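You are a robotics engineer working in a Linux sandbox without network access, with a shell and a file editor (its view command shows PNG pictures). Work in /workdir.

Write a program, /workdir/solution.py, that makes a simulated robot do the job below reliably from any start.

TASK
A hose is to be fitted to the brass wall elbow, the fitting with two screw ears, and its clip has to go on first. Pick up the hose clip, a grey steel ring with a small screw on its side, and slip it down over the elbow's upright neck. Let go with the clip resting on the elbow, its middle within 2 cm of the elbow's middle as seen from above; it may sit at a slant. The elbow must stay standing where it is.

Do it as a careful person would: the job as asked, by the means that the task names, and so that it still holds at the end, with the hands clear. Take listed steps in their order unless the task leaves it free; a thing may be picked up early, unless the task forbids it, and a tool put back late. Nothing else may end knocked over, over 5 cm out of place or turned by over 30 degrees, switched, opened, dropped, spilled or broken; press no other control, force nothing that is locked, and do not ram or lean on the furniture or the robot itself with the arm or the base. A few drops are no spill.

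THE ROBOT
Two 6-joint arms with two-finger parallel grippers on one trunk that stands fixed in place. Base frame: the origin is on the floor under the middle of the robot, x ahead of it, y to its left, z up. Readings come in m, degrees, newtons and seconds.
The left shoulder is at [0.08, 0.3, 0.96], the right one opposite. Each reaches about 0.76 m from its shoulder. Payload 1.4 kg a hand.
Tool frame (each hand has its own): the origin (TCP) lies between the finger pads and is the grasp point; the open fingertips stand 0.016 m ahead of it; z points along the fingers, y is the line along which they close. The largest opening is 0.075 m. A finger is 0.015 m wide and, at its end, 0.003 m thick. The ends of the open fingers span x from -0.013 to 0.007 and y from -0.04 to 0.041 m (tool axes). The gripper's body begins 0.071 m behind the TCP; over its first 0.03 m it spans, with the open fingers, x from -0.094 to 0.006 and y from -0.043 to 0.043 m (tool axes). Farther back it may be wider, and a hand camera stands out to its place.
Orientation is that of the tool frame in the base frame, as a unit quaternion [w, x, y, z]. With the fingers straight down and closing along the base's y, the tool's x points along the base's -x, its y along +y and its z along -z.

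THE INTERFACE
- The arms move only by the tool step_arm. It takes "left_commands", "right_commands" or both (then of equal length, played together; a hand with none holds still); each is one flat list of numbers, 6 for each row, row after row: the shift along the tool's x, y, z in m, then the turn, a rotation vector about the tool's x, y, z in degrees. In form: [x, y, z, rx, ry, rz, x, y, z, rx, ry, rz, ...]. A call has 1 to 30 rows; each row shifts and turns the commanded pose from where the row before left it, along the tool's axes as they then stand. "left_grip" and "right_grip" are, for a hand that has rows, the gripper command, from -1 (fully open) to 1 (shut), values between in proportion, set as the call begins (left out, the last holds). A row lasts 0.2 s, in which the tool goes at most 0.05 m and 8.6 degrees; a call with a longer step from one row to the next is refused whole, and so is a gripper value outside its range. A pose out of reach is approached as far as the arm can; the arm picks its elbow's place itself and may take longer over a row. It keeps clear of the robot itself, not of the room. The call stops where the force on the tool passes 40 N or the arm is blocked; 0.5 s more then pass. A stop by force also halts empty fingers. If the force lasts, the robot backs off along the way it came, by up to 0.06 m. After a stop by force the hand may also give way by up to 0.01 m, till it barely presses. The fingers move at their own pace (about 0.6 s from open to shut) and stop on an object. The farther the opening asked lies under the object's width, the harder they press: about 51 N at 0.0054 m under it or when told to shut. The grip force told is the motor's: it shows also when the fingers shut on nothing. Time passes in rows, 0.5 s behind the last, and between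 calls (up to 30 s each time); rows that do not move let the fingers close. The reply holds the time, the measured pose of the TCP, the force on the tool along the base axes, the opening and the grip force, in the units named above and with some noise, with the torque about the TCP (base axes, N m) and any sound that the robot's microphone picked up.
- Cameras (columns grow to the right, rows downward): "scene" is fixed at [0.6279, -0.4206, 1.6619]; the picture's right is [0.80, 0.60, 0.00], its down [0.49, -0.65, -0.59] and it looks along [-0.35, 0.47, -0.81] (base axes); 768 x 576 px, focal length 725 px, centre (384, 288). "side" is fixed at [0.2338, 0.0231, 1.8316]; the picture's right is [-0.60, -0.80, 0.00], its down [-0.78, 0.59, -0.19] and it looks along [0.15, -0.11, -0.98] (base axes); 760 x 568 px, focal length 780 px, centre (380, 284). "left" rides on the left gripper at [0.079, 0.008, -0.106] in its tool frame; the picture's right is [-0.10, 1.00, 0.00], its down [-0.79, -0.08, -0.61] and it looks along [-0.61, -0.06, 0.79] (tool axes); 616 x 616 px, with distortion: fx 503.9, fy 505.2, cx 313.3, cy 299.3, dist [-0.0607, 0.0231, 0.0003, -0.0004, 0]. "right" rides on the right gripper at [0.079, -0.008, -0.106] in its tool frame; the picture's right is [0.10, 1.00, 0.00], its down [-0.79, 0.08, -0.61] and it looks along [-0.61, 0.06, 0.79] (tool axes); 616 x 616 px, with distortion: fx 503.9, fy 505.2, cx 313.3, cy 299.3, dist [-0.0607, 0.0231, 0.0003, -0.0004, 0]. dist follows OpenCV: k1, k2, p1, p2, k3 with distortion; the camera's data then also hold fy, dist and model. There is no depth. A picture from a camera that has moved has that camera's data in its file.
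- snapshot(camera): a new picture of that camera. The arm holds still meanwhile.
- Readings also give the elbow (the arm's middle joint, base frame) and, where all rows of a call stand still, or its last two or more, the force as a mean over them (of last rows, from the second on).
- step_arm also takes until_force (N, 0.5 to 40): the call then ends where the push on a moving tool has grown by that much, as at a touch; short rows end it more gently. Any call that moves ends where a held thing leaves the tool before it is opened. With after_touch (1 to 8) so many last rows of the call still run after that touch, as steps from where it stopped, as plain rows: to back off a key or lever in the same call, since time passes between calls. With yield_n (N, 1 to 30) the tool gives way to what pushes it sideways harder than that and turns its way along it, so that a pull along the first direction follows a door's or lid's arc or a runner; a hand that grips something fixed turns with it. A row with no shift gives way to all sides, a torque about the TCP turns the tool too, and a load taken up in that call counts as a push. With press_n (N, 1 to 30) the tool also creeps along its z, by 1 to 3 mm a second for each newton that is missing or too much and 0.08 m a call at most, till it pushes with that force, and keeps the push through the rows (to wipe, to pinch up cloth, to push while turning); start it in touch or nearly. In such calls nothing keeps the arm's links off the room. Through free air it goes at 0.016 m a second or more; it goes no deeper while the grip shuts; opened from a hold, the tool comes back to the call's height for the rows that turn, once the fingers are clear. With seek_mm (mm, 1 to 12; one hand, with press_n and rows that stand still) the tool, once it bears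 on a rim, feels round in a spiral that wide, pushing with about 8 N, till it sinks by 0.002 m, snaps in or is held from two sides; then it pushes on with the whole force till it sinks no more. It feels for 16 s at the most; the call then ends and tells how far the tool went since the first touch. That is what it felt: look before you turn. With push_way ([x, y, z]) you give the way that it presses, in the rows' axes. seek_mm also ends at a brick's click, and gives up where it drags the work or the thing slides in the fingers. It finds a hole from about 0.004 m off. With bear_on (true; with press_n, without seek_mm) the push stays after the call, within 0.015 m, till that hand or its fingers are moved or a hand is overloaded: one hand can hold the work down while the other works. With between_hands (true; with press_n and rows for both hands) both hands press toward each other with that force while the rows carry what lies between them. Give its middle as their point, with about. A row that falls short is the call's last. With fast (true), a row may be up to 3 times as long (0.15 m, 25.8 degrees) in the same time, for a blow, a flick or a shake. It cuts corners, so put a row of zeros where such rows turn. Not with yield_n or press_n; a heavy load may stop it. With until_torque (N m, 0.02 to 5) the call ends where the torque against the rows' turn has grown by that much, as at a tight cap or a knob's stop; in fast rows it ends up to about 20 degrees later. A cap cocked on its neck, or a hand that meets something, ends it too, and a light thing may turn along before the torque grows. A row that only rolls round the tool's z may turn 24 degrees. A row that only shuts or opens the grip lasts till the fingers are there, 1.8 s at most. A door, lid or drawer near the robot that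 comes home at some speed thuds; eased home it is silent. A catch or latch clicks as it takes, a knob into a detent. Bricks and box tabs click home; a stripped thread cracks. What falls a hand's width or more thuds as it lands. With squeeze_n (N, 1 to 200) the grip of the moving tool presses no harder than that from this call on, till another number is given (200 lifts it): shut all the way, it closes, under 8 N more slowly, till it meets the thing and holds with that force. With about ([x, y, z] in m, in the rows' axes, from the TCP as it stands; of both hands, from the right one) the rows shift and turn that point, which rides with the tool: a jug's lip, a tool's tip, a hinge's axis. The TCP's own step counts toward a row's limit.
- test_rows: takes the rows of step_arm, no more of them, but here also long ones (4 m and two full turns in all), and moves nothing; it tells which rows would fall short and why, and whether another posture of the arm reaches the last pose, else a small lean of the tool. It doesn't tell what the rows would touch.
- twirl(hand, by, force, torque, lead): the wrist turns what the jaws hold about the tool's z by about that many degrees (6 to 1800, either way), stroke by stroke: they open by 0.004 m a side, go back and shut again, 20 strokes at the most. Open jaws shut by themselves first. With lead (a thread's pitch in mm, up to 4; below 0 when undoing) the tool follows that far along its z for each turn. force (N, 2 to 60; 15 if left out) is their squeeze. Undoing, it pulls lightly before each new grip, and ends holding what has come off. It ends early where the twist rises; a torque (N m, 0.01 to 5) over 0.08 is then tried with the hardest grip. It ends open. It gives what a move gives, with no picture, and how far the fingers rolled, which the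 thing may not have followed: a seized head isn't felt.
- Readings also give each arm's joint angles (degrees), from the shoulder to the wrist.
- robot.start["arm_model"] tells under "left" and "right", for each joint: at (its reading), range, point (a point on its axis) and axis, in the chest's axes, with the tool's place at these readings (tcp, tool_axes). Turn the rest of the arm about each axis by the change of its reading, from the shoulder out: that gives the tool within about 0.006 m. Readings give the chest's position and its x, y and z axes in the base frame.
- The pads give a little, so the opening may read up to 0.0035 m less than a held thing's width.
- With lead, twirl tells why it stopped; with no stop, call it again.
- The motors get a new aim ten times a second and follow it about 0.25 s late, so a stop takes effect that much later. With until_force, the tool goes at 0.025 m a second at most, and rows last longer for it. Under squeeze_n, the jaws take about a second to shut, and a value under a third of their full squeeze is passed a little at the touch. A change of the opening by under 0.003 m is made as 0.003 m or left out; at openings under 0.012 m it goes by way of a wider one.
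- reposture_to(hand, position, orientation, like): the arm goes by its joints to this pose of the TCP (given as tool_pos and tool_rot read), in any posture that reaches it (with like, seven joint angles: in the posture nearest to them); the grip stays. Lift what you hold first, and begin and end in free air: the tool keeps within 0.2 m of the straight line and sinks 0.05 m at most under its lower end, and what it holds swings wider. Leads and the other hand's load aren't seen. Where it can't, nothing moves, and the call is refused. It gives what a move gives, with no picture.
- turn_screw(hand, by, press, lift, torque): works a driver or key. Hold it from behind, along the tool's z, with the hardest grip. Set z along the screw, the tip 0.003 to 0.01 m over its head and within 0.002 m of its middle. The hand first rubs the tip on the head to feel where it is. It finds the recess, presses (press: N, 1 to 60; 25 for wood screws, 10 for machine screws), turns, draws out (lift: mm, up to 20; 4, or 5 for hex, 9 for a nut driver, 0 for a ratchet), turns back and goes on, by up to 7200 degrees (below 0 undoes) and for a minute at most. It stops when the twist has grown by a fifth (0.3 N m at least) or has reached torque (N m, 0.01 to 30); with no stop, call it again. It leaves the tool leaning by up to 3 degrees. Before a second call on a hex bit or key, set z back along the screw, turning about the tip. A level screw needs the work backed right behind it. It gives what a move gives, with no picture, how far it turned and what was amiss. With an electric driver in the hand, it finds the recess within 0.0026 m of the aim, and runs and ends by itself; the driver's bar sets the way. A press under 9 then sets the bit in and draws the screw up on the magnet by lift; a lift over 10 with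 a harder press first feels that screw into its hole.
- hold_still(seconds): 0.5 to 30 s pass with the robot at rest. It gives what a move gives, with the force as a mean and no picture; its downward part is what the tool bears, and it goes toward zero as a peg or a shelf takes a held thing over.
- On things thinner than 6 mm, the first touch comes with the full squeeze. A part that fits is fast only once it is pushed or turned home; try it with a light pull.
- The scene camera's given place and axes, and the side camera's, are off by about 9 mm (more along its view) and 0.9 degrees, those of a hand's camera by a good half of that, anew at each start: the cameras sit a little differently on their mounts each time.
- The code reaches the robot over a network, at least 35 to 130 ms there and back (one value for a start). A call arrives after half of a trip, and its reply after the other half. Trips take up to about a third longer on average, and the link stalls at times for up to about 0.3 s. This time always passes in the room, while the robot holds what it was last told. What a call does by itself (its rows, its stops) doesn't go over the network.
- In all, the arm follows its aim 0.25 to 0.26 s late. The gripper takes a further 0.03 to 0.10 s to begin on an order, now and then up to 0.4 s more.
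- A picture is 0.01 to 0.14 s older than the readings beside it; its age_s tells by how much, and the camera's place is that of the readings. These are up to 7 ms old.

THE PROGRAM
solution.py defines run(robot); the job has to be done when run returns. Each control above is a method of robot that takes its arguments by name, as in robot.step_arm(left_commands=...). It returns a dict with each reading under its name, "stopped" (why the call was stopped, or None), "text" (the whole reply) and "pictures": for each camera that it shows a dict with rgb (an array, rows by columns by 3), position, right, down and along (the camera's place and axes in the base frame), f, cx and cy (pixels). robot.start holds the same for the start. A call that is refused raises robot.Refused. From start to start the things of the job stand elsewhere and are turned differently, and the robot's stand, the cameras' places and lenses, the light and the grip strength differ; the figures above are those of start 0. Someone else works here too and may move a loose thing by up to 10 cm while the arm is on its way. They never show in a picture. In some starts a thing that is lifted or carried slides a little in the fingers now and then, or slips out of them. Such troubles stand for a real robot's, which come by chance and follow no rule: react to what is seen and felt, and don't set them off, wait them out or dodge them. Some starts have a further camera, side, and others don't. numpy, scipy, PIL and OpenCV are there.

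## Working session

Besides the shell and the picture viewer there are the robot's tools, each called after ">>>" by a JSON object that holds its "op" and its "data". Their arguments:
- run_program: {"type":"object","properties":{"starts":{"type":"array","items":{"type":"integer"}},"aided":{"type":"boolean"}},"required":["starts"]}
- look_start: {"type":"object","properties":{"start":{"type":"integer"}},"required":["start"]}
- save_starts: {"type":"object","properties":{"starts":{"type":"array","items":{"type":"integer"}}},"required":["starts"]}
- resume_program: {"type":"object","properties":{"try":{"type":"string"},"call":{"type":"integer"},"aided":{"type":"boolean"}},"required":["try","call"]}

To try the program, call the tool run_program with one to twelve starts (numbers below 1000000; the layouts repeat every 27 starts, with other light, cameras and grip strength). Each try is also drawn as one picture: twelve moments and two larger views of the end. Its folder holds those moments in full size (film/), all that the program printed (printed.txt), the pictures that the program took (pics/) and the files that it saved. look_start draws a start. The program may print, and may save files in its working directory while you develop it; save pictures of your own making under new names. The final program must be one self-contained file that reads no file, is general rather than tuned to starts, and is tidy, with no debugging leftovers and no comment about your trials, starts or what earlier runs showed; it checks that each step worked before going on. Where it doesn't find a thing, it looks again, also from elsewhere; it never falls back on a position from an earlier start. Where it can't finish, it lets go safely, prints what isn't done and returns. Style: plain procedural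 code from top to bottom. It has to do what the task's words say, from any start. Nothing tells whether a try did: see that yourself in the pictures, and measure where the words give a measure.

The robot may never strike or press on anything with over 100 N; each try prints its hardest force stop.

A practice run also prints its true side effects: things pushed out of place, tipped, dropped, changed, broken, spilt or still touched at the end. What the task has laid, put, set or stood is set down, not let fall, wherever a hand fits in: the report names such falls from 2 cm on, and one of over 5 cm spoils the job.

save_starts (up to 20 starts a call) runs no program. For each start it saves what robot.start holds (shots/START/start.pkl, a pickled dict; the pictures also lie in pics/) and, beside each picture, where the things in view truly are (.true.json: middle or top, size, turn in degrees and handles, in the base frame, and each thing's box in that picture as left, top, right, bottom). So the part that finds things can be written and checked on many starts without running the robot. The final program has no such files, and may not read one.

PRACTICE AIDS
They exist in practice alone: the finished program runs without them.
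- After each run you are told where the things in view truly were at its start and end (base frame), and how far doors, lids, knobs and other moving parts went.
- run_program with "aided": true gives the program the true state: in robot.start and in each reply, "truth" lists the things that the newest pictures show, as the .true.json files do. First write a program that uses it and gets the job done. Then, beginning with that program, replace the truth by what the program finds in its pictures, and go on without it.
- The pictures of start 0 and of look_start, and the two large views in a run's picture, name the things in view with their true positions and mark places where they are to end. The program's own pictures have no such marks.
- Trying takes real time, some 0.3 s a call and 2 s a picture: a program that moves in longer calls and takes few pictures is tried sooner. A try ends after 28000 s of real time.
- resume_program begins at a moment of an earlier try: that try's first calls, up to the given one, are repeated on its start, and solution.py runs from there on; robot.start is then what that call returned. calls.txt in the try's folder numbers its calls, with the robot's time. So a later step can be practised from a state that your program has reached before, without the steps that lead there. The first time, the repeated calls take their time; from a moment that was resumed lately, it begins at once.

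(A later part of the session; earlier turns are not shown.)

```bash
cd /workdir && cat src/b_vision.py
```

```text
# ---------------------------------------------------------------- pictures

def view_of(picture):
    """A picture's camera, with its brightness and its brass colour after a white balance."""
    rgb = picture["rgb"].astype(np.float32)
    lighter = rgb[rgb.mean(2) >= np.percentile(rgb.mean(2), 55)]
    rgb = cv2.GaussianBlur(rgb * (128 / np.maximum(np.median(lighter, axis=0), 1)), (0, 0), 0.6)
    axes = Rotation.from_matrix([picture["right"], picture["down"], picture["along"]]).as_matrix()
    return {"eye": np.array(picture["position"]), "axes": axes, "centre": np.array([picture["cx"], picture["cy"]]) - 0.5,
            "focal": np.array([picture["f"], picture.get("fy", picture["f"])]), "dist": np.array(picture.get("dist", [0.0] * 5)),
            "grey": rgb.mean(2), "brass": rgb @ np.float32([-0.6, 2.0, -1.4]), "warm": (rgb[..., 0] - rgb[..., 2]) / (rgb.mean(2) + 10),
            "cover": np.full(rgb.shape[:2], 9, np.float32), "doubt": (0.02, 0.002, 0.01, 0.3), "pitches": [0]}


def project(view, points):
    seen = (points - view["eye"]) @ view["axes"].T
    depth = np.maximum(seen[..., 2], 1e-3)
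    x, y = np.clip(seen[..., 0] / depth, -2, 2), np.clip(seen[..., 1] / depth, -2, 2)
    k1, k2, p1, p2, k3 = view["dist"]
    rr = x * x + y * y
    radial = 1 + rr * (k1 + rr * (k2 + rr * k3))
    bent = [x * radial + 2 * p1 * x * y + p2 * (rr + 2 * x * x), y * radial + 2 * p2 * x * y + p1 * (rr + 2 * y * y)]
    return np.stack(bent, -1) * view["focal"] + view["centre"]


def ray(view, pixel):
    flat = cv2.undistortPoints(np.reshape((pixel - view["centre"]) / view["focal"], (1, 1, 2)), np.eye(3), view["dist"])
    return np.append(flat, 1) @ view["axes"]


def sample(image, pixels):
    return cv2.remap(image, pixels.astype(np.float32), None, cv2.INTER_CUBIC, borderMode=cv2.BORDER_REPLICATE)


def visible(view, points):
    pixels = project(view, points)
    inside = ((pixels > 2) & (pixels < np.array(view["grey"].shape[::-1]) - 3)).all(-1)
    index = np.where(inside[..., None], pixels, 0).astype(int)
    return inside & (np.linalg.norm(points - view["eye"], axis=-1) < view["cover"][index[..., 1], index[..., 0]])


def facing(view, points, normal):
    """The cosine between a normal and the way from these points to the camera."""
    return (view["eye"] - points) @ normal / np.linalg.norm(view["eye"] - points, axis=-1)


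def paint(image, view, points, value):
    return cv2.fillConvexPoly(image, cv2.convexHull(np.int32(project(view, points) * 16)), float(value), shift=4)


def behind(view, thing, parts):
    """The same view, in which a thing's parts hide what lies farther from the camera than they do."""
    cover = view["cover"].copy()
    depths = [np.linalg.norm(placed(thing, part).mean(0) - view["eye"]) for part in parts]
    for k in np.argsort(depths)[::-1]:
        paint(cover, view, placed(thing, parts[k]), depths[k])
    return dict(view, cover=cv2.erode(cover, np.ones((7, 7))))


def as_far_as(view, point):
    """The same view without what lies well beyond a point, since distant clutter can pass for a ring."""
    return dict(view, cover=np.minimum(view["cover"], np.float32(np.linalg.norm(point - view["eye"]) + 0.1)))


# ---------------------------------------------------------------- fitting outlines

def outline(see, points):
    return points[cv2.convexHull(see(points).astype(np.float32), clockwise=True, returnPoints=False)[:, 0]]


def inward_of(sides):
    return sides[:, ::-1] * [1, -1] / (np.linalg.norm(sides, axis=1)[:, None] + 1e-9)


def within(see, loop, edges, margin):
    """Which edge points lie more than `margin` pixels inside a convex loop."""
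    corners = see(loop)
    inward = inward_of(np.roll(corners, -1, 0) - corners)
    return (see(edges[:, :3]) @ inward.T - (corners * inward).sum(1)).min(1) > margin


def trace(see, loop, kind):
    """Evenly spaced rows along a loop: the point, its inward direction in the picture, and the kind of edge."""
    loop = np.vstack([loop, loop[:1]])
    run = np.r_[0, np.cumsum(np.linalg.norm(np.diff(loop, axis=0), axis=1))]
    at = np.arange(0.0006, run[-1], 0.0012)
    sides = np.diff(see(loop), axis=0)[np.searchsorted(run, at) - 1]
    return np.column_stack([np.interp(at, run, column) for column in loop.T] + [inward_of(sides), np.full(len(at), kind)])


def clear_of(see, edges, loops):
    for loop in loops:
        edges = edges[~within(see, loop, edges, -1)]
    return edges


def ring_edges(see):
    mouth = circle(RING_INNER, 0)
    wall, floor = trace(see, outline(see, RING), EITHER), trace(see, circle(RING_INNER, -BAND), EITHER)
    return np.vstack([trace(see, circle(RING_OUTER, 0), LIGHTER), trace(see, mouth, DARKER),
                      wall[wall[:, 2] < -0.001], floor[within(see, mouth, floor, 1)]])


def band_edges(see):
    """The ring's edges where its rim doesn't face up to the light."""
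    return ring_edges(see) * [1, 1, 1, 1, 1, EITHER]


def screw_edges(see):
    ring, housing, head = (outline(see, part) for part in (RING, HOUSING, SCREW_HEAD))
    return np.vstack([trace(see, outline(see, HOUSING_TOP), LIGHTER), clear_of(see, trace(see, housing, LIGHTER), [ring, head]),
                      clear_of(see, trace(see, head, LIGHTER), [ring, housing])])


def clip_edges(see):
    return np.vstack([clear_of(see, ring_edges(see), [outline(see, HOUSING), outline(see, SCREW_HEAD)]), screw_edges(see)])


def elbow_edges(see):
    loops = [outline(see, part) for part in ELBOW_PARTS]
    face = trace(see, circle(COLLAR, 0), LIGHTER)
    return np.vstack([trace(see, BORE, DARKER), face[within(see, loops[0], face, 2)]]
                     + [clear_of(see, trace(see, hole, DARKER), loops[:-1]) for hole in EAR_HOLES]
                     + [clear_of(see, trace(see, loop, BRASS), loops[:k] + loops[k + 1:]) for k, loop in enumerate(loops)])


def edge_candidates(view, pixels, edges, reach):
    """Offsets across each expected edge at which the picture has an edge of that kind, and their strength (0 to 1)."""
    steps = np.arange(-reach - 0.5, reach + 0.51, 0.5)
    inward, kind = edges[:, None, 3:5], edges[:, 5:6]
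    line, along = pixels[:, None] + steps[:, None] * inward, inward[..., ::-1] * [1, -1]
    profile = sum(np.where(kind == BRASS, sample(view["brass"], line + k * along), sample(view["grey"], line + k * along))
                  for k in (-1, 0, 1)) / 3
    slope = profile[:, 2:] - profile[:, :-2]
    slope = np.where(kind == EITHER, np.abs(slope), np.maximum(slope * np.sign(kind), 0))
    before, here, after = slope[:, :-2], slope[:, 1:-1], slope[:, 2:]
    peak = (here > before) & (here >= after)
    offsets = steps[2:-2] + peak * 0.25 * (after - before) / np.maximum(2 * here - before - after, 1e-6)
    return offsets, peak * here ** 2 / (here ** 2 + 36)


def fit(view, shape, guess, reach=0.001, doubt=None):
    """Moves a guessed pose till the shape's edges lie on the picture's; the score tells how many of them do.

    `reach` is about how far off the guess may look, `doubt` how far its place, height, tilt and spin (radians) may be off.
    """
    prior = 1 / np.repeat(doubt or view["doubt"], [2, 1, 2, 1]) ** 2
    centre, axes = guess["centre"], guess["axes"]
    widest = max(1.4, reach * view["focal"][0] / np.linalg.norm(centre - view["eye"]))
    for width in [*np.geomspace(widest, 0.7, int(3 * np.log(widest / 0.7)) + 2), 0.7]:
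        edges = shape(lambda points: project(view, centre + points @ axes.T))
        spokes = edges[:, :3] @ axes.T
        pixels, shown = project(view, centre + spokes), visible(view, centre + spokes)
        if shown.mean() < 0.3:
            return dict(guess, score=0.0)
        edges, spokes, pixels = edges[shown], spokes[shown], pixels[shown]
        offsets, strength = edge_candidates(view, pixels, edges, np.ceil(2.5 * width))
        motions = list(np.eye(3)) + [np.cross(axis, spokes) for axis in np.eye(3)]
        jacobian = np.column_stack([((project(view, centre + spokes + 1e-5 * motion) - pixels) * edges[:, 3:5]).sum(1) / 1e-5
                                    for motion in motions])
        drift = np.r_[centre - guess["centre"], turn_between(guess["axes"], axes)]
        change = np.zeros(6)
        for _ in range(5):
            votes = strength * np.exp(-0.5 * ((offsets - (jacobian @ change)[:, None]) / width) ** 2)
            weight = votes.sum(1) / (votes.sum(1) + 0.3) / width ** 2
            target = (votes * offsets).sum(1) / (votes.sum(1) + 1e-9)
            change = np.linalg.solve(jacobian.T * weight @ jacobian + np.diag(prior), jacobian.T @ (weight * target) - prior * drift)
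        centre, axes = centre + change[:3], turn(change[3:]) @ axes
    return {"centre": centre, "axes": axes, "score": votes.max(1).mean() * min(1, shown.mean() / 0.6)}


def best_of(fits, least):
    """The best fit if it is good enough, else None."""
    return max((found for found in fits if found and found["score"] >= least), key=lambda found: found["score"], default=None)


# ---------------------------------------------------------------- finding the parts

def edge_field(image):
    """Complex numbers of size 0 to 1 for the strength of the edge at each pixel, at twice the angle of its normal."""
    slope = cv2.Sobel(image, -1, 1, 0) + 1j * cv2.Sobel(image, -1, 0, 1)
    return slope ** 2 / (np.abs(slope) ** 2 + 30 ** 2)


def ring_places(view, pitch, count):
    """Poses with edges all round a circle of the clip's size, in a top view of the counter pitched about the camera."""
    axes = turn(np.radians(pitch) * level(bearing(view["axes"][0])))
    xs, ys = (np.arange(low, high, 0.001) for low, high in WORK_AREA.T)
    flat = np.stack(np.broadcast_arrays(xs, ys[:, None], COUNTER + RIM_HEIGHT), -1)
    grid = view["eye"] + (flat - view["eye"]) @ axes.T
    pixels = project(view, grid)
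    coloured = sample(cv2.blur(view["warm"], (5, 5)), pixels) > 0.35
    usable = visible(view, grid) & ~coloured & (apart(flat, view["eye"]) < 3 * (view["eye"][2] - COUNTER))
    lines = usable * edge_field(sample(cv2.GaussianBlur(view["grey"], (0, 0), 0.7), pixels))
    spokes = np.arange(-29, 30) + 1j * np.arange(-29, 30)[:, None]
    ring = np.exp(-0.5 * ((np.abs(spokes) - 1000 * RING_OUTER + 0.5) / 1.6) ** 2 + 2j * np.angle(spokes))
    response = cv2.filter2D(lines.real, -1, ring.real) + cv2.filter2D(lines.imag, -1, ring.imag)
    peaks = usable & (response > 0) & (response == cv2.dilate(response, np.ones((7, 7))))
    return [{"centre": place, "axes": axes} for place in grid[peaks][np.argsort(-response[peaks])[:count]]]


def with_screw(view, ring):
    """Turns a ring's frame about its axis till the screw fits too."""
    def support(axes):
        edges = screw_edges(lambda points: project(view, ring["centre"] + points @ axes.T))
        points = ring["centre"] + edges[:, :3] @ axes.T
        offsets, strength = edge_candidates(view, project(view, points), edges, 4)
        return (visible(view, points) * (strength ** 2 * np.exp(-0.5 * (offsets / 1.8) ** 2)).max(1)).sum() / (len(edges) + 10)
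    turns = [ring["axes"] @ yawed(angle) for angle in range(0, 360, 3)]
    return fit(view, clip_edges, dict(ring, axes=max(turns, key=support)), 0)


def as_steel(view, ring):
    """The same fit, scored down by the colour of the ring's near wall; the far wall may mirror the brass."""
    wall = placed(ring, circle(RING_OUTER, -BAND / 2))
    near = wall[np.argsort(np.linalg.norm(wall - view["eye"], axis=1))[:len(wall) // 2]]
    return dict(ring, score=ring["score"] - 1.5 * max(0, np.median(sample(view["warm"], project(view, near)[None])) - 0.15))


def spot_clip(view):
    guesses = [guess for pitch in view["pitches"] for guess in ring_places(view, pitch, 6)]
    ring = best_of([as_steel(view, fit(view, ring_edges, guess, 0.002)) for guess in guesses], 0.3)
    return ring and best_of([as_steel(view, with_screw(view, ring))], 0.4)


def spot_tipped_ring(view, middles, normals):
    """The ring, if it shows about one of these middles with one of these normals, and not edge on."""
    lines = edge_field(cv2.GaussianBlur(view["grey"], (0, 0), 0.7))
    lines = cv2.GaussianBlur(np.dstack([lines.real, lines.imag]), (0, 0), 1)
    rims = np.array([circle(RING_OUTER - 0.0005, z)[::2] for z in (BAND / 2, -BAND / 2)])
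    support, guesses = [], []
    for normal in normals:
        pixels = project(view, middles[:, None, None] + rims @ turn(levelling(normal)))
        along = (np.roll(pixels, 1, 2) - np.roll(pixels, -1, 2)) @ [1, 1j]
        found = sample(lines, pixels.reshape(len(middles), -1, 2)) @ [1, 1j]
        arcs = -(found.reshape(along.shape) * np.exp(-2j * np.angle(along))).real.reshape(-1, 2, 8, 3).mean((1, 3))
        support.append(np.sqrt(np.maximum(arcs, 0)).mean(1) * (np.abs(facing(view, middles, normal)) > 0.15))
    support = np.array(support) * visible(view, middles)
    for _ in range(60):
        i, k = np.unravel_index(support.argmax(), support.shape)
        normal = normals[i] * np.sign(facing(view, middles[k], normals[i]))
        guesses.append({"centre": middles[k] + BAND / 2 * normal, "axes": turn(-levelling(normal))})
        support[np.ix_(np.abs(normals @ normal) > 0.95, np.linalg.norm(middles - middles[k], axis=1) < 0.007)] = 0
    rings = [as_steel(view, fit(view, band_edges, guess, 0.002)) for guess in guesses]
    return best_of([ring for ring in rings if facing(view, ring["centre"], ring["axes"][:, 2]) > 0.12], 0.48)


def spot_standing_ring(view, point, span):
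    steps = np.arange(-span, span, 0.002)
    normals = np.array([level(angle) for angle in range(0, 180, 10)])
    return spot_tipped_ring(view, at_height(point, STANDING_HEIGHT) + box(steps, steps, (0,)), normals)


def is_hooked(view, elbow):
    """Whether the ring shows with one side still up on the neck's top."""
    steps = np.arange(-0.016, 0.017, 0.002)
    normals = [turn(np.radians(tilt) * level(angle)) @ UP for tilt in range(10, 71, 10) for angle in range(0, 360, 600 // tilt)]
    ring = spot_tipped_ring(view, placed(elbow, box(steps, steps, (-0.009, -0.003, 0.003))), np.array(normals))
    return bool(ring) and placed(ring, RING)[:, 2].max() > elbow["centre"][2] + 0.01


def brass_places(view, count):
    """Places on the counter with a patch of brass colour of about the elbow's size, the most strongly coloured first."""
    patches = []
    for share in (0.1, 0.22):
        brass = (cv2.blur(view["brass"] - share * view["grey"], (3, 3)) > 7) & (view["warm"] > 1.4 * share)
        total, labels, stats, middles = cv2.connectedComponentsWithStats(np.uint8(brass))
        for label, height in product(range(1, total), (0.5 * ELBOW_HEIGHT, 0.85 * ELBOW_HEIGHT)):
            way, area = ray(view, middles[label]), stats[label, cv2.CC_STAT_AREA]
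            depth = (COUNTER + height - view["eye"][2]) / min(way[2], -1e-3)
            place = at_height(view["eye"] + depth * way, ELBOW_HEIGHT)
            size = area * (depth / view["focal"][0]) ** 2
            if area > 100 and 0.0003 < size < 0.003 and (WORK_AREA[0] < place[:2]).all() and (place[:2] < WORK_AREA[1]).all():
                patches.append((view["brass"][labels == label].mean(), place))
    return [place for _, place in sorted(patches, key=lambda patch: -patch[0])[:count]]


def spot_elbow(view):
    return best_of([fit(view, elbow_edges, {"centre": place, "axes": yawed(angle)}, 0.004)
                    for place in brass_places(view, 6) for angle in range(0, 360, 20)], 0.42)


def follow_clip(view, clip):
    """The clip on the counter, near where it last was or anywhere else in the picture."""
    fits = [fit(view, clip_edges, clip, reach) for reach in (0.001, 0.003)]
    near = with_screw(view, best_of(fits, 0))
    return best_of([near], 0.5) or best_of([near, spot_clip(view)], 0.36)


def follow_held(view, clip):
    """The clip in the fingers: where it last was, unless a pose that has slid or tipped a little fits clearly better."""
    stayed = fit(view, clip_edges, clip, 0, (0.0002, 0.0002, 0.005, 0.01))
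    slid = [fit(view, clip_edges, dict(clip, centre=clip["centre"] - drop * UP), reach, (0.003, 0.003, 0.15, 0.05))
            for drop, reach in ((0, 0.001), (0, 0.003), (0.003, 0.002))]
    return best_of(slid, max(0.35, 1.2 * stayed["score"])) or best_of([stayed], 0.24)


def clip_on_neck(view, elbow, least):
    """The clip if it lies round the elbow's neck, with its higher side on the outlet; else None."""
    view = dict(behind(view, elbow, ELBOW_PARTS[:3]), doubt=(0.002, 0.0015, 0.06, 0.3))
    guesses = [{"centre": np.array([0, aside, -0.003 - 0.018 * np.sin(tilt)]), "axes": yawed(angle) @ turn([0, -tilt, 0])}
               for tilt in np.radians([5, 16, 27]) for angle in (-20, 0, 20) for aside in (-0.002, 0, 0.002)]
    rings = sorted((fit(view, ring_edges, carried(guess, elbow), 0.0015) for guess in guesses), key=lambda ring: -ring["score"])
    clips = [with_screw(view, ring) for ring in rings[:4]]
    return best_of([clip for clip in clips if apart(clip["centre"], elbow["centre"]) < 0.008], least)


def camera_shift(view, hand):
    """How far the hand camera truly sits from its given place (tool axes), told by the open fingertips."""
    light = np.clip(view["grey"], 45, 95)
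    rows, sums = [], []
    for side in (-1, 1):
        tip = placed(hand, TIP + [0, side * (FULL_OPENING / 2 + 0.0015), 0])
        pixel = project(view, tip)
        x, y = np.int32(pixel)
        pattern = paint(np.ones_like(light), view, placed(hand, finger(side, FULL_OPENING)), 0)[y - 12:y + 36, x - 24:x + 24]
        match = cv2.matchTemplate(light[y - 72:y + 96, x - 84:x + 84], pattern, cv2.TM_CCOEFF_NORMED)
        _, quality, _, where = cv2.minMaxLoc(match)
        if quality < 0.75:
            return None
        way = ray(view, pixel + where - 60)
        across = np.eye(3) - np.outer(way, way) / (way @ way)
        rows.append(across)
        sums.append(across @ (tip - view["eye"]))
    return hand["axes"].T @ np.linalg.lstsq(np.vstack(rows), np.concatenate(sums), rcond=None)[0]
```

```bash
cd /workdir && cat build.sh; cat t85.py; cat show.py; cat t70.py; cat t30.py; cat hook_toss.py; ls runs | tail -30
```

```text
#!/bin/bash
# sol.py = clean program; solution.py = dev (with spy, "# dev" lines kept) unless "final"; extra arg = hook file
cd /workdir; cat src/*.py | grep -v '# dev$' > sol.py
if [ "$1" = final ]; then cp sol.py solution.py; else cat src/*.py | sed 's/^def run(robot)/def _run(robot)/' > solution.py; cat $1 devlog.py >> solution.py; fi
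# align steps of a run: what was seen, tilt and rise
from replay import *
np.set_printoptions(precision=1,suppress=True,linewidth=200)
d=sys.argv[1];a,b=int(sys.argv[2]),int(sys.argv[3]);show=list(map(int,sys.argv[4:]))
m=load(d+'/solution.py');L=pickle.load(open(d+'/log.pkl','rb'));pos=[0];ims=[];last={}
class R:
    start=L[0][2]
    class Refused(Exception): pass
    def __getattr__(s,name):
        def call(**kw):
            pos[0]+=1
            if pos[0]>b or L[pos[0]][0]!=name: raise Stop()
            return L[pos[0]][2]
        return call
al=m.align;lk=m.look
def look(*x): last['v']=lk(*x);return last['v']
def align(arm,thing,h):
    r=al(arm,thing,h);i=pos[0]
    if i>=a:
        print(i,'seen',thing['centre']*1e3,'slant %.1f score %.2f'%(slant(thing),thing['score']),'-> tilt',np.degrees(turn_between(np.eye(3),arm['tilt'])),'rise %.1f'%(arm['rise']*1e3),'shift',np.median(arm['shifts'],axis=0)*1e3,np.array(arm['reading'][arm['hand']+'_joint angles'])[JOINTS])
        if i in show:
            pic=list(L[i][2]['pictures'].values())[0];ims.append(crop(pic,last['v'],[(clip_edges if h<.02 else elbow_edges,thing)],r=100,k=2,txt=str(i)))
    return r
m.align=align;m.look=look
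try: m._run(R())
except Stop: pass
if ims: cv2.imwrite('v/a.png',mont(ims,4))
import sys
from dv import *
d=sys.argv[1];L=pickle.load(open(d+'/log.pkl','rb'))
a,b=(int(sys.argv[2]),int(sys.argv[3])) if len(sys.argv)>2 else (0,len(L))
np.set_printoptions(precision=1,suppress=True,linewidth=200)
for i,(n,kw,r) in enumerate(L):
    if not a<=i<b: continue
    if n=='snapshot':
        T={t['name']:t for t in r.get('truth') or []}
        c=T.get('hose clip');e=T.get('round brass wall elbow')
        print(i,'snap',kw['camera'],c and (np.array(c['centre'])*1e3,c['yaw'],c['tilt']),e and (np.array(e['centre'])*1e3,e['yaw'],e['tilt']))
    elif n!='start':
        h='left' if 'left_commands' in kw else 'right'
        cmd=np.reshape(kw.get(h+'_commands',[0]*6),(-1,6))
        print(i,n[:4],h,len(cmd),cmd.sum(0)*[1e3,1e3,1e3,1,1,1],kw.get(h+'_grip',''),'t',r['clock'],np.array(r[h+'_tool_pos'])*1e3,'F',np.array(r[h+'_wrist_force']),r[h+'_grip_width'],r[h+'_finger_force'],r['stopped'] or '')
# commanded joints against measured ones
import sys
from dv import *
np.set_printoptions(precision=1,suppress=True,linewidth=220)
class R: pass
def ik(arm,centre,axes0,joints):
    for _ in range(60):
        tcp,axes,J=forward(arm,joints)
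        e=np.r_[centre-tcp,turn_between(axes,axes0)]
        if np.linalg.norm(e)<1e-7:break
        st=np.degrees(np.linalg.solve(J.T@J+1e-6*np.eye(6),J.T@e));joints=joints+st*min(1,5/np.abs(st).max())
    return joints
def series(d):
    L=pickle.load(open(d+'/log.pkl','rb'));r=R();r.start=L[0][2]
    arms={h:new_arm(r,h) for h in('left','right')}
    cmd={h:hand_of(arms[h]) for h in arms};q={h:arms[h]['rest'] for h in arms};out=[]
    for i,(n,kw,r) in enumerate(L):
        if n!='step_arm':continue
        h='left' if 'left_commands' in kw else 'right';c=cmd[h];q0=q[h]
        for row in np.reshape(kw[h+'_commands'],(-1,6)):
            c=dict(centre=placed(c,row[:3]),axes=c['axes']@turn(np.radians(row[3:])))
            q[h]=ik(arms[h],c['centre'],c['axes'],q[h])
        cmd[h]=c;m=np.array(r[h+'_joint angles'])[JOINTS]
        out.append((i,h,q[h]-q0,m-q[h],m,r[h+'_tool_pos']-c['centre'],r['clock']))
    return out
if __name__=='__main__':
    m0=0
    for i,h,dq,e,m,dp,t in series(sys.argv[1]):
        if int(sys.argv[2])<=i<int(sys.argv[3]): print(i,h,'dcmd',np.round(dq,2).tolist(),'\tdmeas',m-m0,'\terr',e,dp*1e3)
        m0=m
from dv import *
import sys
from lag import *
d=sys.argv[1];a,b=int(sys.argv[2]),int(sys.argv[3])
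L=pickle.load(open(d+'/log.pkl','rb'))
np.set_printoptions(precision=1,suppress=True,linewidth=200,floatmode='fixed',sign=' ')
prev=None
for i,h,jm,dc,dm,lag,r,dp in lags(d):
    if a<=i<b and L[i+1][0]=='snapshot':
        T=truth(L[i+1][2]['truth']);p,R=rd(r,h)
        if 'clip' not in T: continue
        if prev: print(i,'cmd',(p+dp-prev[0]-prev[2])*1e3,'read',(p-prev[0])*1e3,'true',(T['clip']-prev[1])*1e3,'true-read',(T['clip']-p)*1e3,'F',np.array(r[h+'_wrist_force']),jm[1:4])
        prev=(p,T['clip'],dp)

_slip = slip_over_neck
_lay = lay_flat
_state = {"drops": 0, "stood": 0}
ATTEMPTS = 40
def lay_flat(*a):
    _state["stood"] += 1
    return _lay(*a)
def slip_over_neck(robot, arm, elbow):
    """dev: drops the clip tilted till it has landed on its edge."""
    if _state["stood"] >= 1 or _state["drops"] >= 8:
        return _slip(robot, arm, elbow)
    _state["drops"] += 1
    rng = np.random.default_rng(int(robot.start["pictures"]["scene"]["rgb"].sum()) + _state["drops"])
    place = held_clip(arm)["centre"].copy()
    place[0] = 0.55
    if apart(place, elbow["centre"]) < 0.12:
        place = elbow["centre"] + 0.12 * level(bearing(place - elbow["centre"]))
    base = carry_pose(arm, place, 0.05)
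    for _ in range(50):
        if not base: break
        roll = rng.choice([-1, 1]) * rng.uniform(66, 80)
        spin = turn(np.radians(roll) * level(outward(arm, place)))
        axes = yawed(rng.uniform(-50, 50)) @ spin @ base["axes"]
        goal = {"centre": at_height(place, 0.052) - axes @ arm["held"]["centre"], "axes": axes}
        if reaches(arm, goal, bend=24) and placed(goal, LOW_PARTS)[:, 2].min() > COUNTER + 0.008:
            move(robot, arm, dict(goal, centre=goal["centre"] + 0.02 * UP)); move(robot, arm, goal)
            break
    set_opening(robot, arm, 0.06)
    shift_hand(robot, arm, -0.03 * level(bearing(hand_of(arm)["axes"][:, 2])) + 0.01 * UP)
    rise_to(robot, arm, 0.09); set_opening(robot, arm, 0)
    print("  TOSS", _state["drops"])
    return False
020_start204
020_start205
020_start207
020_start208
020_start209
020_start210
020_start63
020_start71
021_start209
022_start209
023_start220
023_start221
023_start222
023_start223
023_start224
023_start225
023_start226
023_start227
023_start228
023_start229
024_start16
024_start205
024_start207
024_start209
024_start223
024_start230
025_start231
025_start232
025_start233
025_start234
```

```bash
cd /workdir && export OMP_NUM_THREADS=1; python show.py runs/025_start233 20 90; echo; python t70.py runs/025_start233 20 90
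```

```text
20 step right 3 [ 3.5 -1.5  6.6  0.   0.   0. ]  t 36.3 [ 563.4 -257.4  953.6] F [-2.   1.4  1.5] 0.065 0.0 
21 snap right (array([ 564., -268.,  906.]), 36.0, 0) (array([ 460., -245.,  917.]), -130.0, 0)
22 step right 2 [-2.6 -0.7 -5.3 -0.4 -1.2  0.3]  t 37.7 [ 561.1 -258.4  944.9] F [9.  1.3 1.9] 0.065 0.0 
23 snap right (array([ 564., -268.,  906.]), 36.0, 0) (array([ 460., -245.,  917.]), -130.0, 0)
24 step right 3 [0. 0. 0. 0. 0. 0.] 1.0 t 40.5 [ 561.  -258.6  945.3] F [1.  1.2 0.8] 0.0408 23.0 
25 hold right 1 [0. 0. 0. 0. 0. 0.]  t 41.8 [ 561.  -258.6  945.4] F [ 1.4  0.9 -1. ] 0.0408 23.0 
26 snap right (array([ 564., -269.,  907.]), 36.0, 1) (array([ 460., -245.,  917.]), -130.0, 0)
27 step right 6 [-35.9   1.2 -51.5  -0.   -0.1   0. ]  t 44.0 [ 560.6 -258.9 1016.1] F [-8.6 -1.2 -3.1] 0.0408 22.8 
28 step right 17 [ -6.4 -15.8  19.6 -62.3 -14.5  47.1]  t 47.9 [ 576.8 -271.3  999.2] F [0.9 0.9 2.1] 0.0408 23.3 
29 step right 2 [  6.6 -30.1   0.1   1.    0.3   0.9]  t 48.9 [ 576.1 -270.3  980.8] F [-0.6 -0.2  6.7] 0.0408 22.9 
30 step right 3 [0. 0. 0. 0. 0. 0.] -0.6000000000000001 t 50.2 [ 575.7 -270.   982.7] F [-1.7 -0.4  5.5] 0.0595 0.1 
31 step right 9 [ -4.3  19.9 -31.   -1.   -0.2  -1.1]  t 52.6 [ 552.4 -285.6  984.4] F [ 4.4  1.1 -2.1] 0.0597 0.0 
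32 step right 4 [-9.9 36.4  0.3 -0.1 -0.  -0.1]  t 54.1 [ 550.7 -286.3 1014.4] F [-0.7  1.3 -1.9] 0.0597 0.0 
33 step right 2 [-1.1  5.1 -0.3 -0.   0.  -0. ]  t 55.0 [ 550.3 -286.2 1020.7] F [-0.2  0.  -2.7] 0.0597 0.0 
34 step right 3 [0. 0. 0. 0. 0. 0.] 1.0 t 58.2 [ 550.8 -286.6 1022. ] F [-0.8  0.6 -1.8] 0.0 36.1 
35 step right 3 [0. 0. 0. 0. 0. 0.] -0.7066666666666668 t 59.7 [ 550.9 -286.6 1022.3] F [ 1.4  0.1 -2. ] 0.064 0.1 
36 step right 3 [0. 0. 0. 0. 0. 0.] -1.0 t 61.1 [ 550.9 -286.7 1022.3] F [ 1.4  0.  -1.9] 0.075 0.0 
37 snap side (array([ 640., -239.,  906.]), -20.0, 0) (array([ 459., -245.,  917.]), -130.0, 0)
38 step right 19 [ -6.8  50.2  20.2  50.8  27.2 -64.9]  t 66.1 [ 570.2 -239.5 1057. ] F [-11.6  -1.8  -6.1] 0.075 0.0 
39 snap right (array([ 640., -239.,  906.]), -20.0, 0) (array([ 459., -245.,  917.]), -130.0, 0)
40 step right 7 [ 4.8 37.4 38.7 14.  -2.8 26.4]  t 71.9 [ 594.5 -205.6 1026. ] F [-6.  -2.4 -3.5] 0.075 0.1 
41 snap right (array([ 640., -239.,  906.]), -20.0, 0) (array([ 459., -245.,  917.]), -130.0, 0)
42 step right 3 [-3.7  3.9 33.7 -0.7 -0.2  2.2]  t 77.1 [ 622.8 -208.  1003.7] F [-3.8 -0.4 -2.5] 0.075 0.1 
43 snap right (array([ 640., -239.,  906.]), -20.0, 0) (array([ 459., -245.,  917.]), -130.0, 0)
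44 step right 3 [0. 0. 0. 0. 0. 0.] -0.7066666666666668 t 82.6 [ 622.1 -207.8 1001.3] F [3.1 1.9 2.2] 0.065 0.1 
45 step right 7 [-17.4  -2.6  25.9  -1.7  -1.5  -0.6]  t 85.0 [ 637.2 -223.   961.9] F [ 7.7  2.3 -0.7] 0.065 0.0 stopped in row 7 (right hand): the force on the tool passed its limit at 40 N (the readings are from after the stop); the commanded pose is now the measured one
46 hold right 1 [0. 0. 0. 0. 0. 0.]  t 87.0 [ 640.  -222.4  965.7] F [14.1  3.2  3.1] 0.065 0.0 
47 step right 7 [-16.3 -16.4 -71.3   0.   -0.    0.1]  t 89.0 [ 603.5 -226.6 1036.5] F [ 0.8  0.3 -0.1] 0.065 0.1 
48 step right 3 [0. 0. 0. 0. 0. 0.] -1.0 t 90.3 [ 601.9 -228.  1035.7] F [7.6 1.5 2.4] 0.075 0.0 
49 step right 3 [  6.3  26.5 -16.7  -1.7  -6.1   1.4]  t 91.7 [ 595.4 -198.2 1042.2] F [10.3  3.3  5.7] 0.075 0.0 
50 snap right (array([ 640., -239.,  906.]), -20.0, 0) (array([ 459., -245.,  917.]), -130.0, 0)
51 step right 16 [ 35.5 -59.9  21.  -37.7   8.8 -58.8]  t 99.6 [ 591.4 -262.4 1016.2] F [-7.1 -0.4 -5. ] 0.075 0.0 
52 snap right (array([ 640., -239.,  906.]), -20.0, 0) (array([ 459., -245.,  917.]), -130.0, 0)
53 snap side (array([ 640., -239.,  906.]), -20.0, 0) (array([ 459., -245.,  917.]), -130.0, 0)
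54 snap scene (array([ 640., -239.,  906.]), -20.0, 0) (array([ 459., -245.,  917.]), -130.0, 0)
55 step right 9 [-12.   29.  -19.4  19.2   5.   34.7]  t 107.0 [ 577.  -239.3 1038.1] F [7.  0.7 3.8] 0.075 0.1 
56 snap right (array([ 640., -239.,  906.]), -20.0, 0) (array([ 459., -245.,  917.]), -130.0, 0)
57 step right 8 [-4.3 35.7 13.4 15.  -5.5 26.2]  t 112.5 [ 592.1 -204.7 1030.5] F [6.9 1.8 4.1] 0.075 0.0 
58 snap right (array([ 640., -239.,  906.]), -20.0, 0) (array([ 459., -245.,  917.]), -130.0, 0)
59 step right 3 [ 2.4  5.3 46.4  0.1  0.7 -0.5]  t 117.7 [ 621.8 -206.6  999.7] F [-15.2  -3.9  -5.6] 0.075 0.1 
60 snap right (array([ 640., -239.,  906.]), -20.0, 0) (array([ 459., -245.,  917.]), -130.0, 0)
61 step right 3 [0. 0. 0. 0. 0. 0.] -0.7066666666666668 t 123.5 [ 619.  -207.2  996.3] F [-8.  -2.7 -3. ] 0.065 0.1 
62 step right 9 [-31.6   0.9  28.9  -3.4  -4.1   2.2]  t 125.0 [ 628.5 -216.1  971.4] F [7.9 2.1 3.1] 0.065 0.1 stopped in row 6 (right hand): the force on the tool passed its limit at 40 N (the readings are from after the stop); the commanded pose is now the measured one
63 hold right 1 [0. 0. 0. 0. 0. 0.]  t 127.1 [ 629.6 -215.4  970.3] F [9.4 3.1 1.5] 0.065 0.0 
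64 step right 8 [-17.3 -20.1 -78.7   0.   -0.    0.1]  t 129.2 [ 588.  -221.9 1041. ] F [-1.8 -0.1 -2.7] 0.065 0.0 
65 step right 3 [0. 0. 0. 0. 0. 0.] -1.0 t 130.4 [ 588.  -221.8 1041.1] F [ 0.5 -0.4 -1.9] 0.075 0.0 
66 step right 3 [-12.4  28.6  -8.3  -3.6  -8.6   2.7]  t 131.7 [ 599.1 -199.2 1059. ] F [11.7  2.2  5.7] 0.075 0.1 
67 snap right (array([ 640., -239.,  906.]), -20.0, 0) (array([ 459., -245.,  917.]), -130.0, 0)
68 snap side (array([ 640., -239.,  906.]), -20.0, 0) (array([ 459., -245.,  917.]), -130.0, 0)
69 snap scene (array([ 640., -239.,  906.]), -20.0, 0) (array([ 459., -245.,  917.]), -130.0, 0)
70 step right 12 [ 185.5 -237.6 -186.    -4.7   19.   -10.3]  t 139.7 [ 277.7 -350.5 1069.9] F [1.9 0.2 2.6] 0.075 0.1 
71 snap side (array([ 640., -239.,  906.]), -20.0, 0) (array([ 459., -245.,  917.]), -130.0, 0)
72 step right 14 [-245.1  125.1  159.5   -6.1   -7.4  -16.8]  t 143.6 [ 579.8 -243.9 1085.9] F [-9.8 -2.3 -7.1] 0.075 0.1 
73 snap right (array([ 640., -239.,  906.]), -20.0, 0) (array([ 459., -245.,  917.]), -130.0, 0)
74 step right 7 [ 4.1 42.7 11.9 15.5 -9.6 23.2]  t 150.1 [ 588.4 -201.1 1067.6] F [-1.7 -1.7 -0.7] 0.075 0.1 
75 snap right (array([ 640., -239.,  906.]), -20.0, 0) (array([ 459., -245.,  917.]), -130.0, 0)
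76 snap side (array([ 640., -239.,  906.]), -20.0, 0) (array([ 459., -245.,  917.]), -130.0, 0)
77 snap scene (array([ 640., -239.,  906.]), -20.0, 0) (array([ 459., -245.,  917.]), -130.0, 0)
78 step right 7 [-18.1 -40.3 -24.9 -15.    4.7 -24.8]  t 156.7 [ 574.1 -237.7 1100. ] F [-9.  -0.7 -7.2] 0.075 0.1 
79 snap right (array([ 640., -239.,  906.]), -20.0, 0) (array([ 459., -245.,  917.]), -130.0, 0)
80 step right 8 [37.6 38.1 56.7 15.8  3.4 26.4]  t 162.5 [ 588.6 -204.1 1032.2] F [-11.9  -5.3  -5.7] 0.075 0.1 
81 snap right (array([ 640., -239.,  906.]), -20.0, 0) (array([ 459., -245.,  917.]), -130.0, 0)
82 step right 3 [ 1.9  6.4 49.2 -0.3 -0.5  0.4]  t 167.3 [ 617.3 -207.7  995.6] F [-11.9  -2.6  -3.1] 0.075 0.0 
83 snap right (array([ 591., -252.,  906.]), -53.0, 0) (array([ 459., -245.,  917.]), -130.0, 0)
84 step right 3 [-16.3  -2.5 -28.7  -0.7  -1.2   0.6]  t 173.0 [ 612.1 -208.6 1027.6] F [-11.1  -2.   -6.4] 0.075 0.0 
85 step right 10 [ 31.7 -42.3 -22.9 -18.5  11.1 -35.2]  t 175.6 [ 567.  -247.9 1023. ] F [-11.7   1.   -6.8] 0.075 0.1 
86 snap right (array([ 583., -254.,  906.]), -54.0, 0) (array([ 459., -245.,  917.]), -130.0, 0)
87 step right 3 [ 8.7 -5.2 34.7 -0.1  0.7  0. ]  t 180.7 [ 578.3 -250.1  990.4] F [3.3 0.8 2.4] 0.075 0.0 
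88 snap right (array([ 583., -254.,  906.]), -54.0, 0) (array([ 459., -245.,  917.]), -130.0, 0)
89 step right 3 [0. 0. 0. 0. 0. 0.] -0.7066666666666668 t 182.4 [ 578.1 -250.1  990.9] F [-1.5 -0.4  0. ] 0.065 0.0 

20 right dcmd [-0.19, 0.11, 1.53, -1.67, -0.1, -0.17] 	dmeas [-0.2  0.2  1.  -1.5 -0.1 -0.1] 	err [ 0.4 -0.5 -0.8  0.5  0.5  0.5] [1.2 2.2 8. ]
22 right dcmd [-0.06, -1.48, 1.45, -1.23, -0.04, -0.03] 	dmeas [-0.1 -0.1  1.9 -1.4  0.  -0.3] 	err [ 0.3  0.9 -0.3  0.3  0.5  0.3] [-0.2  1.7 -6.4]
24 right dcmd [0.0, 0.0, 0.0, 0.0, 0.0, 0.0] 	dmeas [ 0.   0.   0.   0.  -0.1  0. ] 	err [ 0.3  0.9 -0.3  0.3  0.4  0.3] [-0.3  1.5 -6. ]
27 right dcmd [-0.04, 1.07, -15.95, 14.77, -0.02, -0.03] 	dmeas [ -0.1  -0.4 -14.9  13.8   0.    0. ] 	err [ 0.3 -0.6  0.7 -0.7  0.5  0.3] [-0.4  1.6  2. ]
28 right dcmd [-19.36, -3.05, 59.63, -109.9, -51.57, 56.38] 	dmeas [ -19.3   -3.2   58.6 -108.5  -51.4   55.7] 	err [ 0.3 -0.7 -0.3  0.7  0.6 -0.4] [1.1 1.7 5.1]
29 right dcmd [-0.12, 4.32, 1.21, -4.15, -0.13, -0.05] 	dmeas [-0.1  3.5  0.8 -4.8 -0.7  1.8] 	err [ 0.3 -1.5 -0.7  0.1  0.1  1.4] [ 1.9  3.3 17.4]
30 right dcmd [0.0, 0.0, 0.0, 0.0, 0.0, 0.0] 	dmeas [ 0.  -0.1  0.  -0.3 -0.2 -0.1] 	err [ 0.3 -1.6 -0.7 -0.2 -0.1  1.3] [ 1.5  3.6 19.3]
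31 right dcmd [-2.97, -6.56, 5.47, -0.11, -3.0, -0.44] 	dmeas [-2.8 -4.2  5.2  0.4 -2.3 -1.6] 	err [ 0.5  0.7 -1.   0.3  0.6  0.2] [ 4.7  1.8 -0.6]
32 right dcmd [0.02, -5.75, -2.88, 8.52, 0.02, 0.0] 	dmeas [-0.2 -5.5 -1.4  7.4 -0.1  0. ] 	err [ 0.3  1.   0.5 -0.8  0.4  0.2] [ 0.5  1.7 -8.2]
33 right dcmd [0.0, -0.78, -0.39, 1.17, 0.0, 0.0] 	dmeas [ 0.  -0.9 -0.4  1.3  0.   0. ] 	err [ 0.3  0.8  0.5 -0.7  0.4  0.2] [ 0.2  1.8 -7.1]
34 right dcmd [0.0, 0.0, 0.0, 0.0, 0.0, 0.0] 	dmeas [-0.1  0.  -0.4  0.4 -0.4  0. ] 	err [ 0.2  0.8  0.1 -0.3  0.   0.2] [ 0.7  1.4 -5.8]
35 right dcmd [0.0, 0.0, 0.0, 0.0, 0.0, 0.0] 	dmeas [ 0.   0.  -0.1  0.   0.   0. ] 	err [ 0.2  0.8 -0.  -0.3  0.   0.2] [ 0.8  1.4 -5.5]
36 right dcmd [0.0, 0.0, 0.0, 0.0, 0.0, 0.0] 	dmeas [ 0.  -0.1  0.   0.   0.   0. ] 	err [ 0.2  0.7 -0.  -0.3  0.   0.2] [ 0.8  1.3 -5.5]
38 right dcmd [24.18, 14.62, -76.27, 110.35, 47.91, -76.08] 	dmeas [ 23.9  13.2 -74.9 109.9  47.9 -75.8] 	err [-0.1 -0.7  1.4 -0.7  0.   0.5] [-1.3 -0.6 -0.9]
40 right dcmd [6.34, 7.5, -3.66, -1.69, 18.32, 31.86] 	dmeas [ 6.3  6.8 -2.9 -2.3 18.  30.9] 	err [-0.1 -1.4  2.1 -1.4 -0.3 -0.5] [-1.6 -1.   2.6]
42 right dcmd [-1.64, 5.27, -3.7, -2.66, -1.52, 0.53] 	dmeas [-1.2  6.8 -6.4 -1.5 -0.7  0.7] 	err [ 0.3  0.2 -0.6 -0.2  0.5 -0.3] [1.5 1.9 2.6]
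44 right dcmd [0.0, 0.0, 0.0, 0.0, 0.0, 0.0] 	dmeas [ 0.   0.6 -0.8  0.8 -0.1  0.1] 	err [ 0.3  0.8 -1.4  0.6  0.4 -0.2] [0.8 2.1 0.2]
45 right dcmd [-2.3, 5.9, -7.92, -0.95, -2.15, -3.32] 	dmeas [-2.2  5.7 -2.3 -1.4 -1.9 -2.8] 	err [0.4 0.6 4.2 0.2 0.7 0.3] [-11.1   0.8 -31.7]
47 right dcmd [0.31, -10.38, 3.94, 6.51, 0.22, 0.33] 	dmeas [ 0.4 -9.8  1.   6.6  0.   0.1] 	err [0.5 1.1 1.3 0.2 0.5 0.1] [ -2.2   2.7 -18.6]
48 right dcmd [0.0, 0.0, 0.0, 0.0, 0.0, 0.0] 	dmeas [-0.2 -0.2  0.4  0.2  0.   0. ] 	err [0.3 0.9 1.7 0.4 0.5 0.1] [ -3.8   1.3 -19.4]
49 right dcmd [4.36, -8.43, 15.57, -12.48, 4.5, 2.39] 	dmeas [  4.4  -7.6  14.2 -10.9   4.2   2.3] 	err [ 0.3  1.8  0.3  2.   0.2 -0. ] [ -5.1   1.  -22.5]
51 right dcmd [-15.22, 8.57, -11.43, 14.48, -45.1, -73.08] 	dmeas [-15.    5.   -6.9  11.  -44.3 -72.6] 	err [ 0.6 -1.8  4.9 -1.5  1.   0.5] [ -8.3   3.  -10.7]
55 right dcmd [7.33, -4.37, 2.64, -1.62, 23.72, 41.6] 	dmeas [ 6.8 -3.3  0.4 -0.7 22.9 40.8] 	err [ 0.  -0.7  2.6 -0.5  0.1 -0.3] [-4.8 -0.5 -8.3]
57 right dcmd [7.06, 4.22, -3.58, -0.75, 20.07, 31.86] 	dmeas [ 7.1  3.8 -2.9 -1.1 19.8 32. ] 	err [ 0.1 -1.2  3.3 -0.9 -0.1 -0.2] [-5.4 -0.5 -7.8]
59 right dcmd [-1.46, 8.77, -7.47, -1.07, -1.09, -1.5] 	dmeas [-1.   7.2 -5.2 -2.7 -0.4 -0.9] 	err [ 0.5 -2.7  5.6 -2.5  0.6  0.4] [-5.4  2.6 -2.7]
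61 right dcmd [0.0, 0.0, 0.0, 0.0, 0.0, 0.0] 	dmeas [ 0.   0.6 -0.7  1.2  0.   0.1] 	err [ 0.5 -2.1  4.9 -1.3  0.6  0.5] [-8.2  2.  -6.1]
62 right dcmd [-2.93, 9.22, -15.04, -0.6, -2.92, -2.15] 	dmeas [-1.3  3.  -0.3 -1.6 -1.  -1. ] 	err [ 2.2 -8.4 19.6 -2.3  2.5  1.7] [-38.6   8.7 -31.9]
64 right dcmd [0.09, -17.95, 17.83, 0.12, 0.09, 0.16] 	dmeas [ 0.3 -9.7  1.1  8.1  0.   0.2] 	err [ 2.4 -0.1  2.9  5.6  2.4  1.7] [-27.5  11.5 -26.8]
65 right dcmd [0.0, 0.0, 0.0, 0.0, 0.0, 0.0] 	dmeas [ 0.   0.   0.   0.   0.1 -0.1] 	err [ 2.4 -0.1  2.9  5.6  2.5  1.6] [-27.5  11.6 -26.7]
66 right dcmd [2.91, -7.6, 14.77, -16.38, 3.07, 1.41] 	dmeas [  2.8  -6.6  11.6 -13.5   2.8   1.3] 	err [ 2.3  0.9 -0.3  8.5  2.2  1.5] [-28.   10.5 -27.2]
70 right dcmd [-33.76, -60.92, 65.67, 11.39, -33.05, -33.22] 	dmeas [-31.7 -61.9  57.4  16.3 -29.  -33.4] 	err [ 4.3 -0.1 -8.6 13.4  6.3  1.3] [-30.1  10.9  25.8]
72 right dcmd [25.13, 65.63, -81.72, 6.68, 10.14, 3.06] 	dmeas [ 23.   64.7 -72.4  -1.2   7.2   3.5] 	err [ 2.2 -1.   0.7  5.6  3.3  1.7] [-24.4   9.9  -7.6]
74 right dcmd [9.09, -5.94, 17.01, -15.79, 23.82, 28.67] 	dmeas [  9.1  -4.2  14.8 -12.7  22.5  28.6] 	err [ 2.2  0.7 -1.5  8.7  2.   1.7] [-26.7  10.4 -17.5]
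78 right dcmd [-8.16, -1.18, -6.73, 8.23, -21.88, -30.01] 	dmeas [ -7.5  -2.2  -5.5   6.2 -20.3 -30.1] 	err [ 2.9 -0.3 -0.2  6.6  3.6  1.6] [-25.1  14.3 -12.1]
80 right dcmd [6.96, 11.52, -7.1, 3.7, 19.54, 32.83] 	dmeas [ 6.4  9.4 -2.2  1.8 18.1 33. ] 	err [ 2.3 -2.4  4.7  4.7  2.2  1.8] [-32.    9.6 -15.3]
82 right dcmd [-1.24, 9.79, -9.07, -1.65, -0.87, -0.76] 	dmeas [-1.2  5.5 -0.5 -5.6 -0.4 -0.6] 	err [ 2.3 -6.7 13.2  0.8  2.6  1.9] [-38.1   9.5 -16.7]
84 right dcmd [-0.03, -3.63, 0.07, 2.1, -0.06, 0.08] 	dmeas [ 0.  -0.9 -5.2  4.3  0.1  0. ] 	err [ 2.4 -4.   8.   3.   2.8  1.8] [-31.9  10.9 -15.6]
85 right dcmd [-7.56, -7.57, 10.53, 4.17, -24.73, -40.53] 	dmeas [ -7.6  -7.1   9.2   4.4 -24.2 -40.9] 	err [ 2.3 -3.5  6.6  3.2  3.3  1.5] [-33.2  10.3 -13. ]
87 right dcmd [-0.4, 2.86, 2.52, -4.6, -0.22, -0.37] 	dmeas [-0.4  1.7  4.4 -5.4 -0.2 -0.1] 	err [ 2.3 -4.7  8.5  2.4  3.3  1.7] [-37.   10.7 -12.8]
89 right dcmd [0.0, 0.0, 0.0, 0.0, 0.0, 0.0] 	dmeas [ 0.   0.   0.   0.1 -0.2 -0.2] 	err [ 2.3 -4.7  8.5  2.5  3.1  1.5] [-37.2  10.7 -12.3]
```

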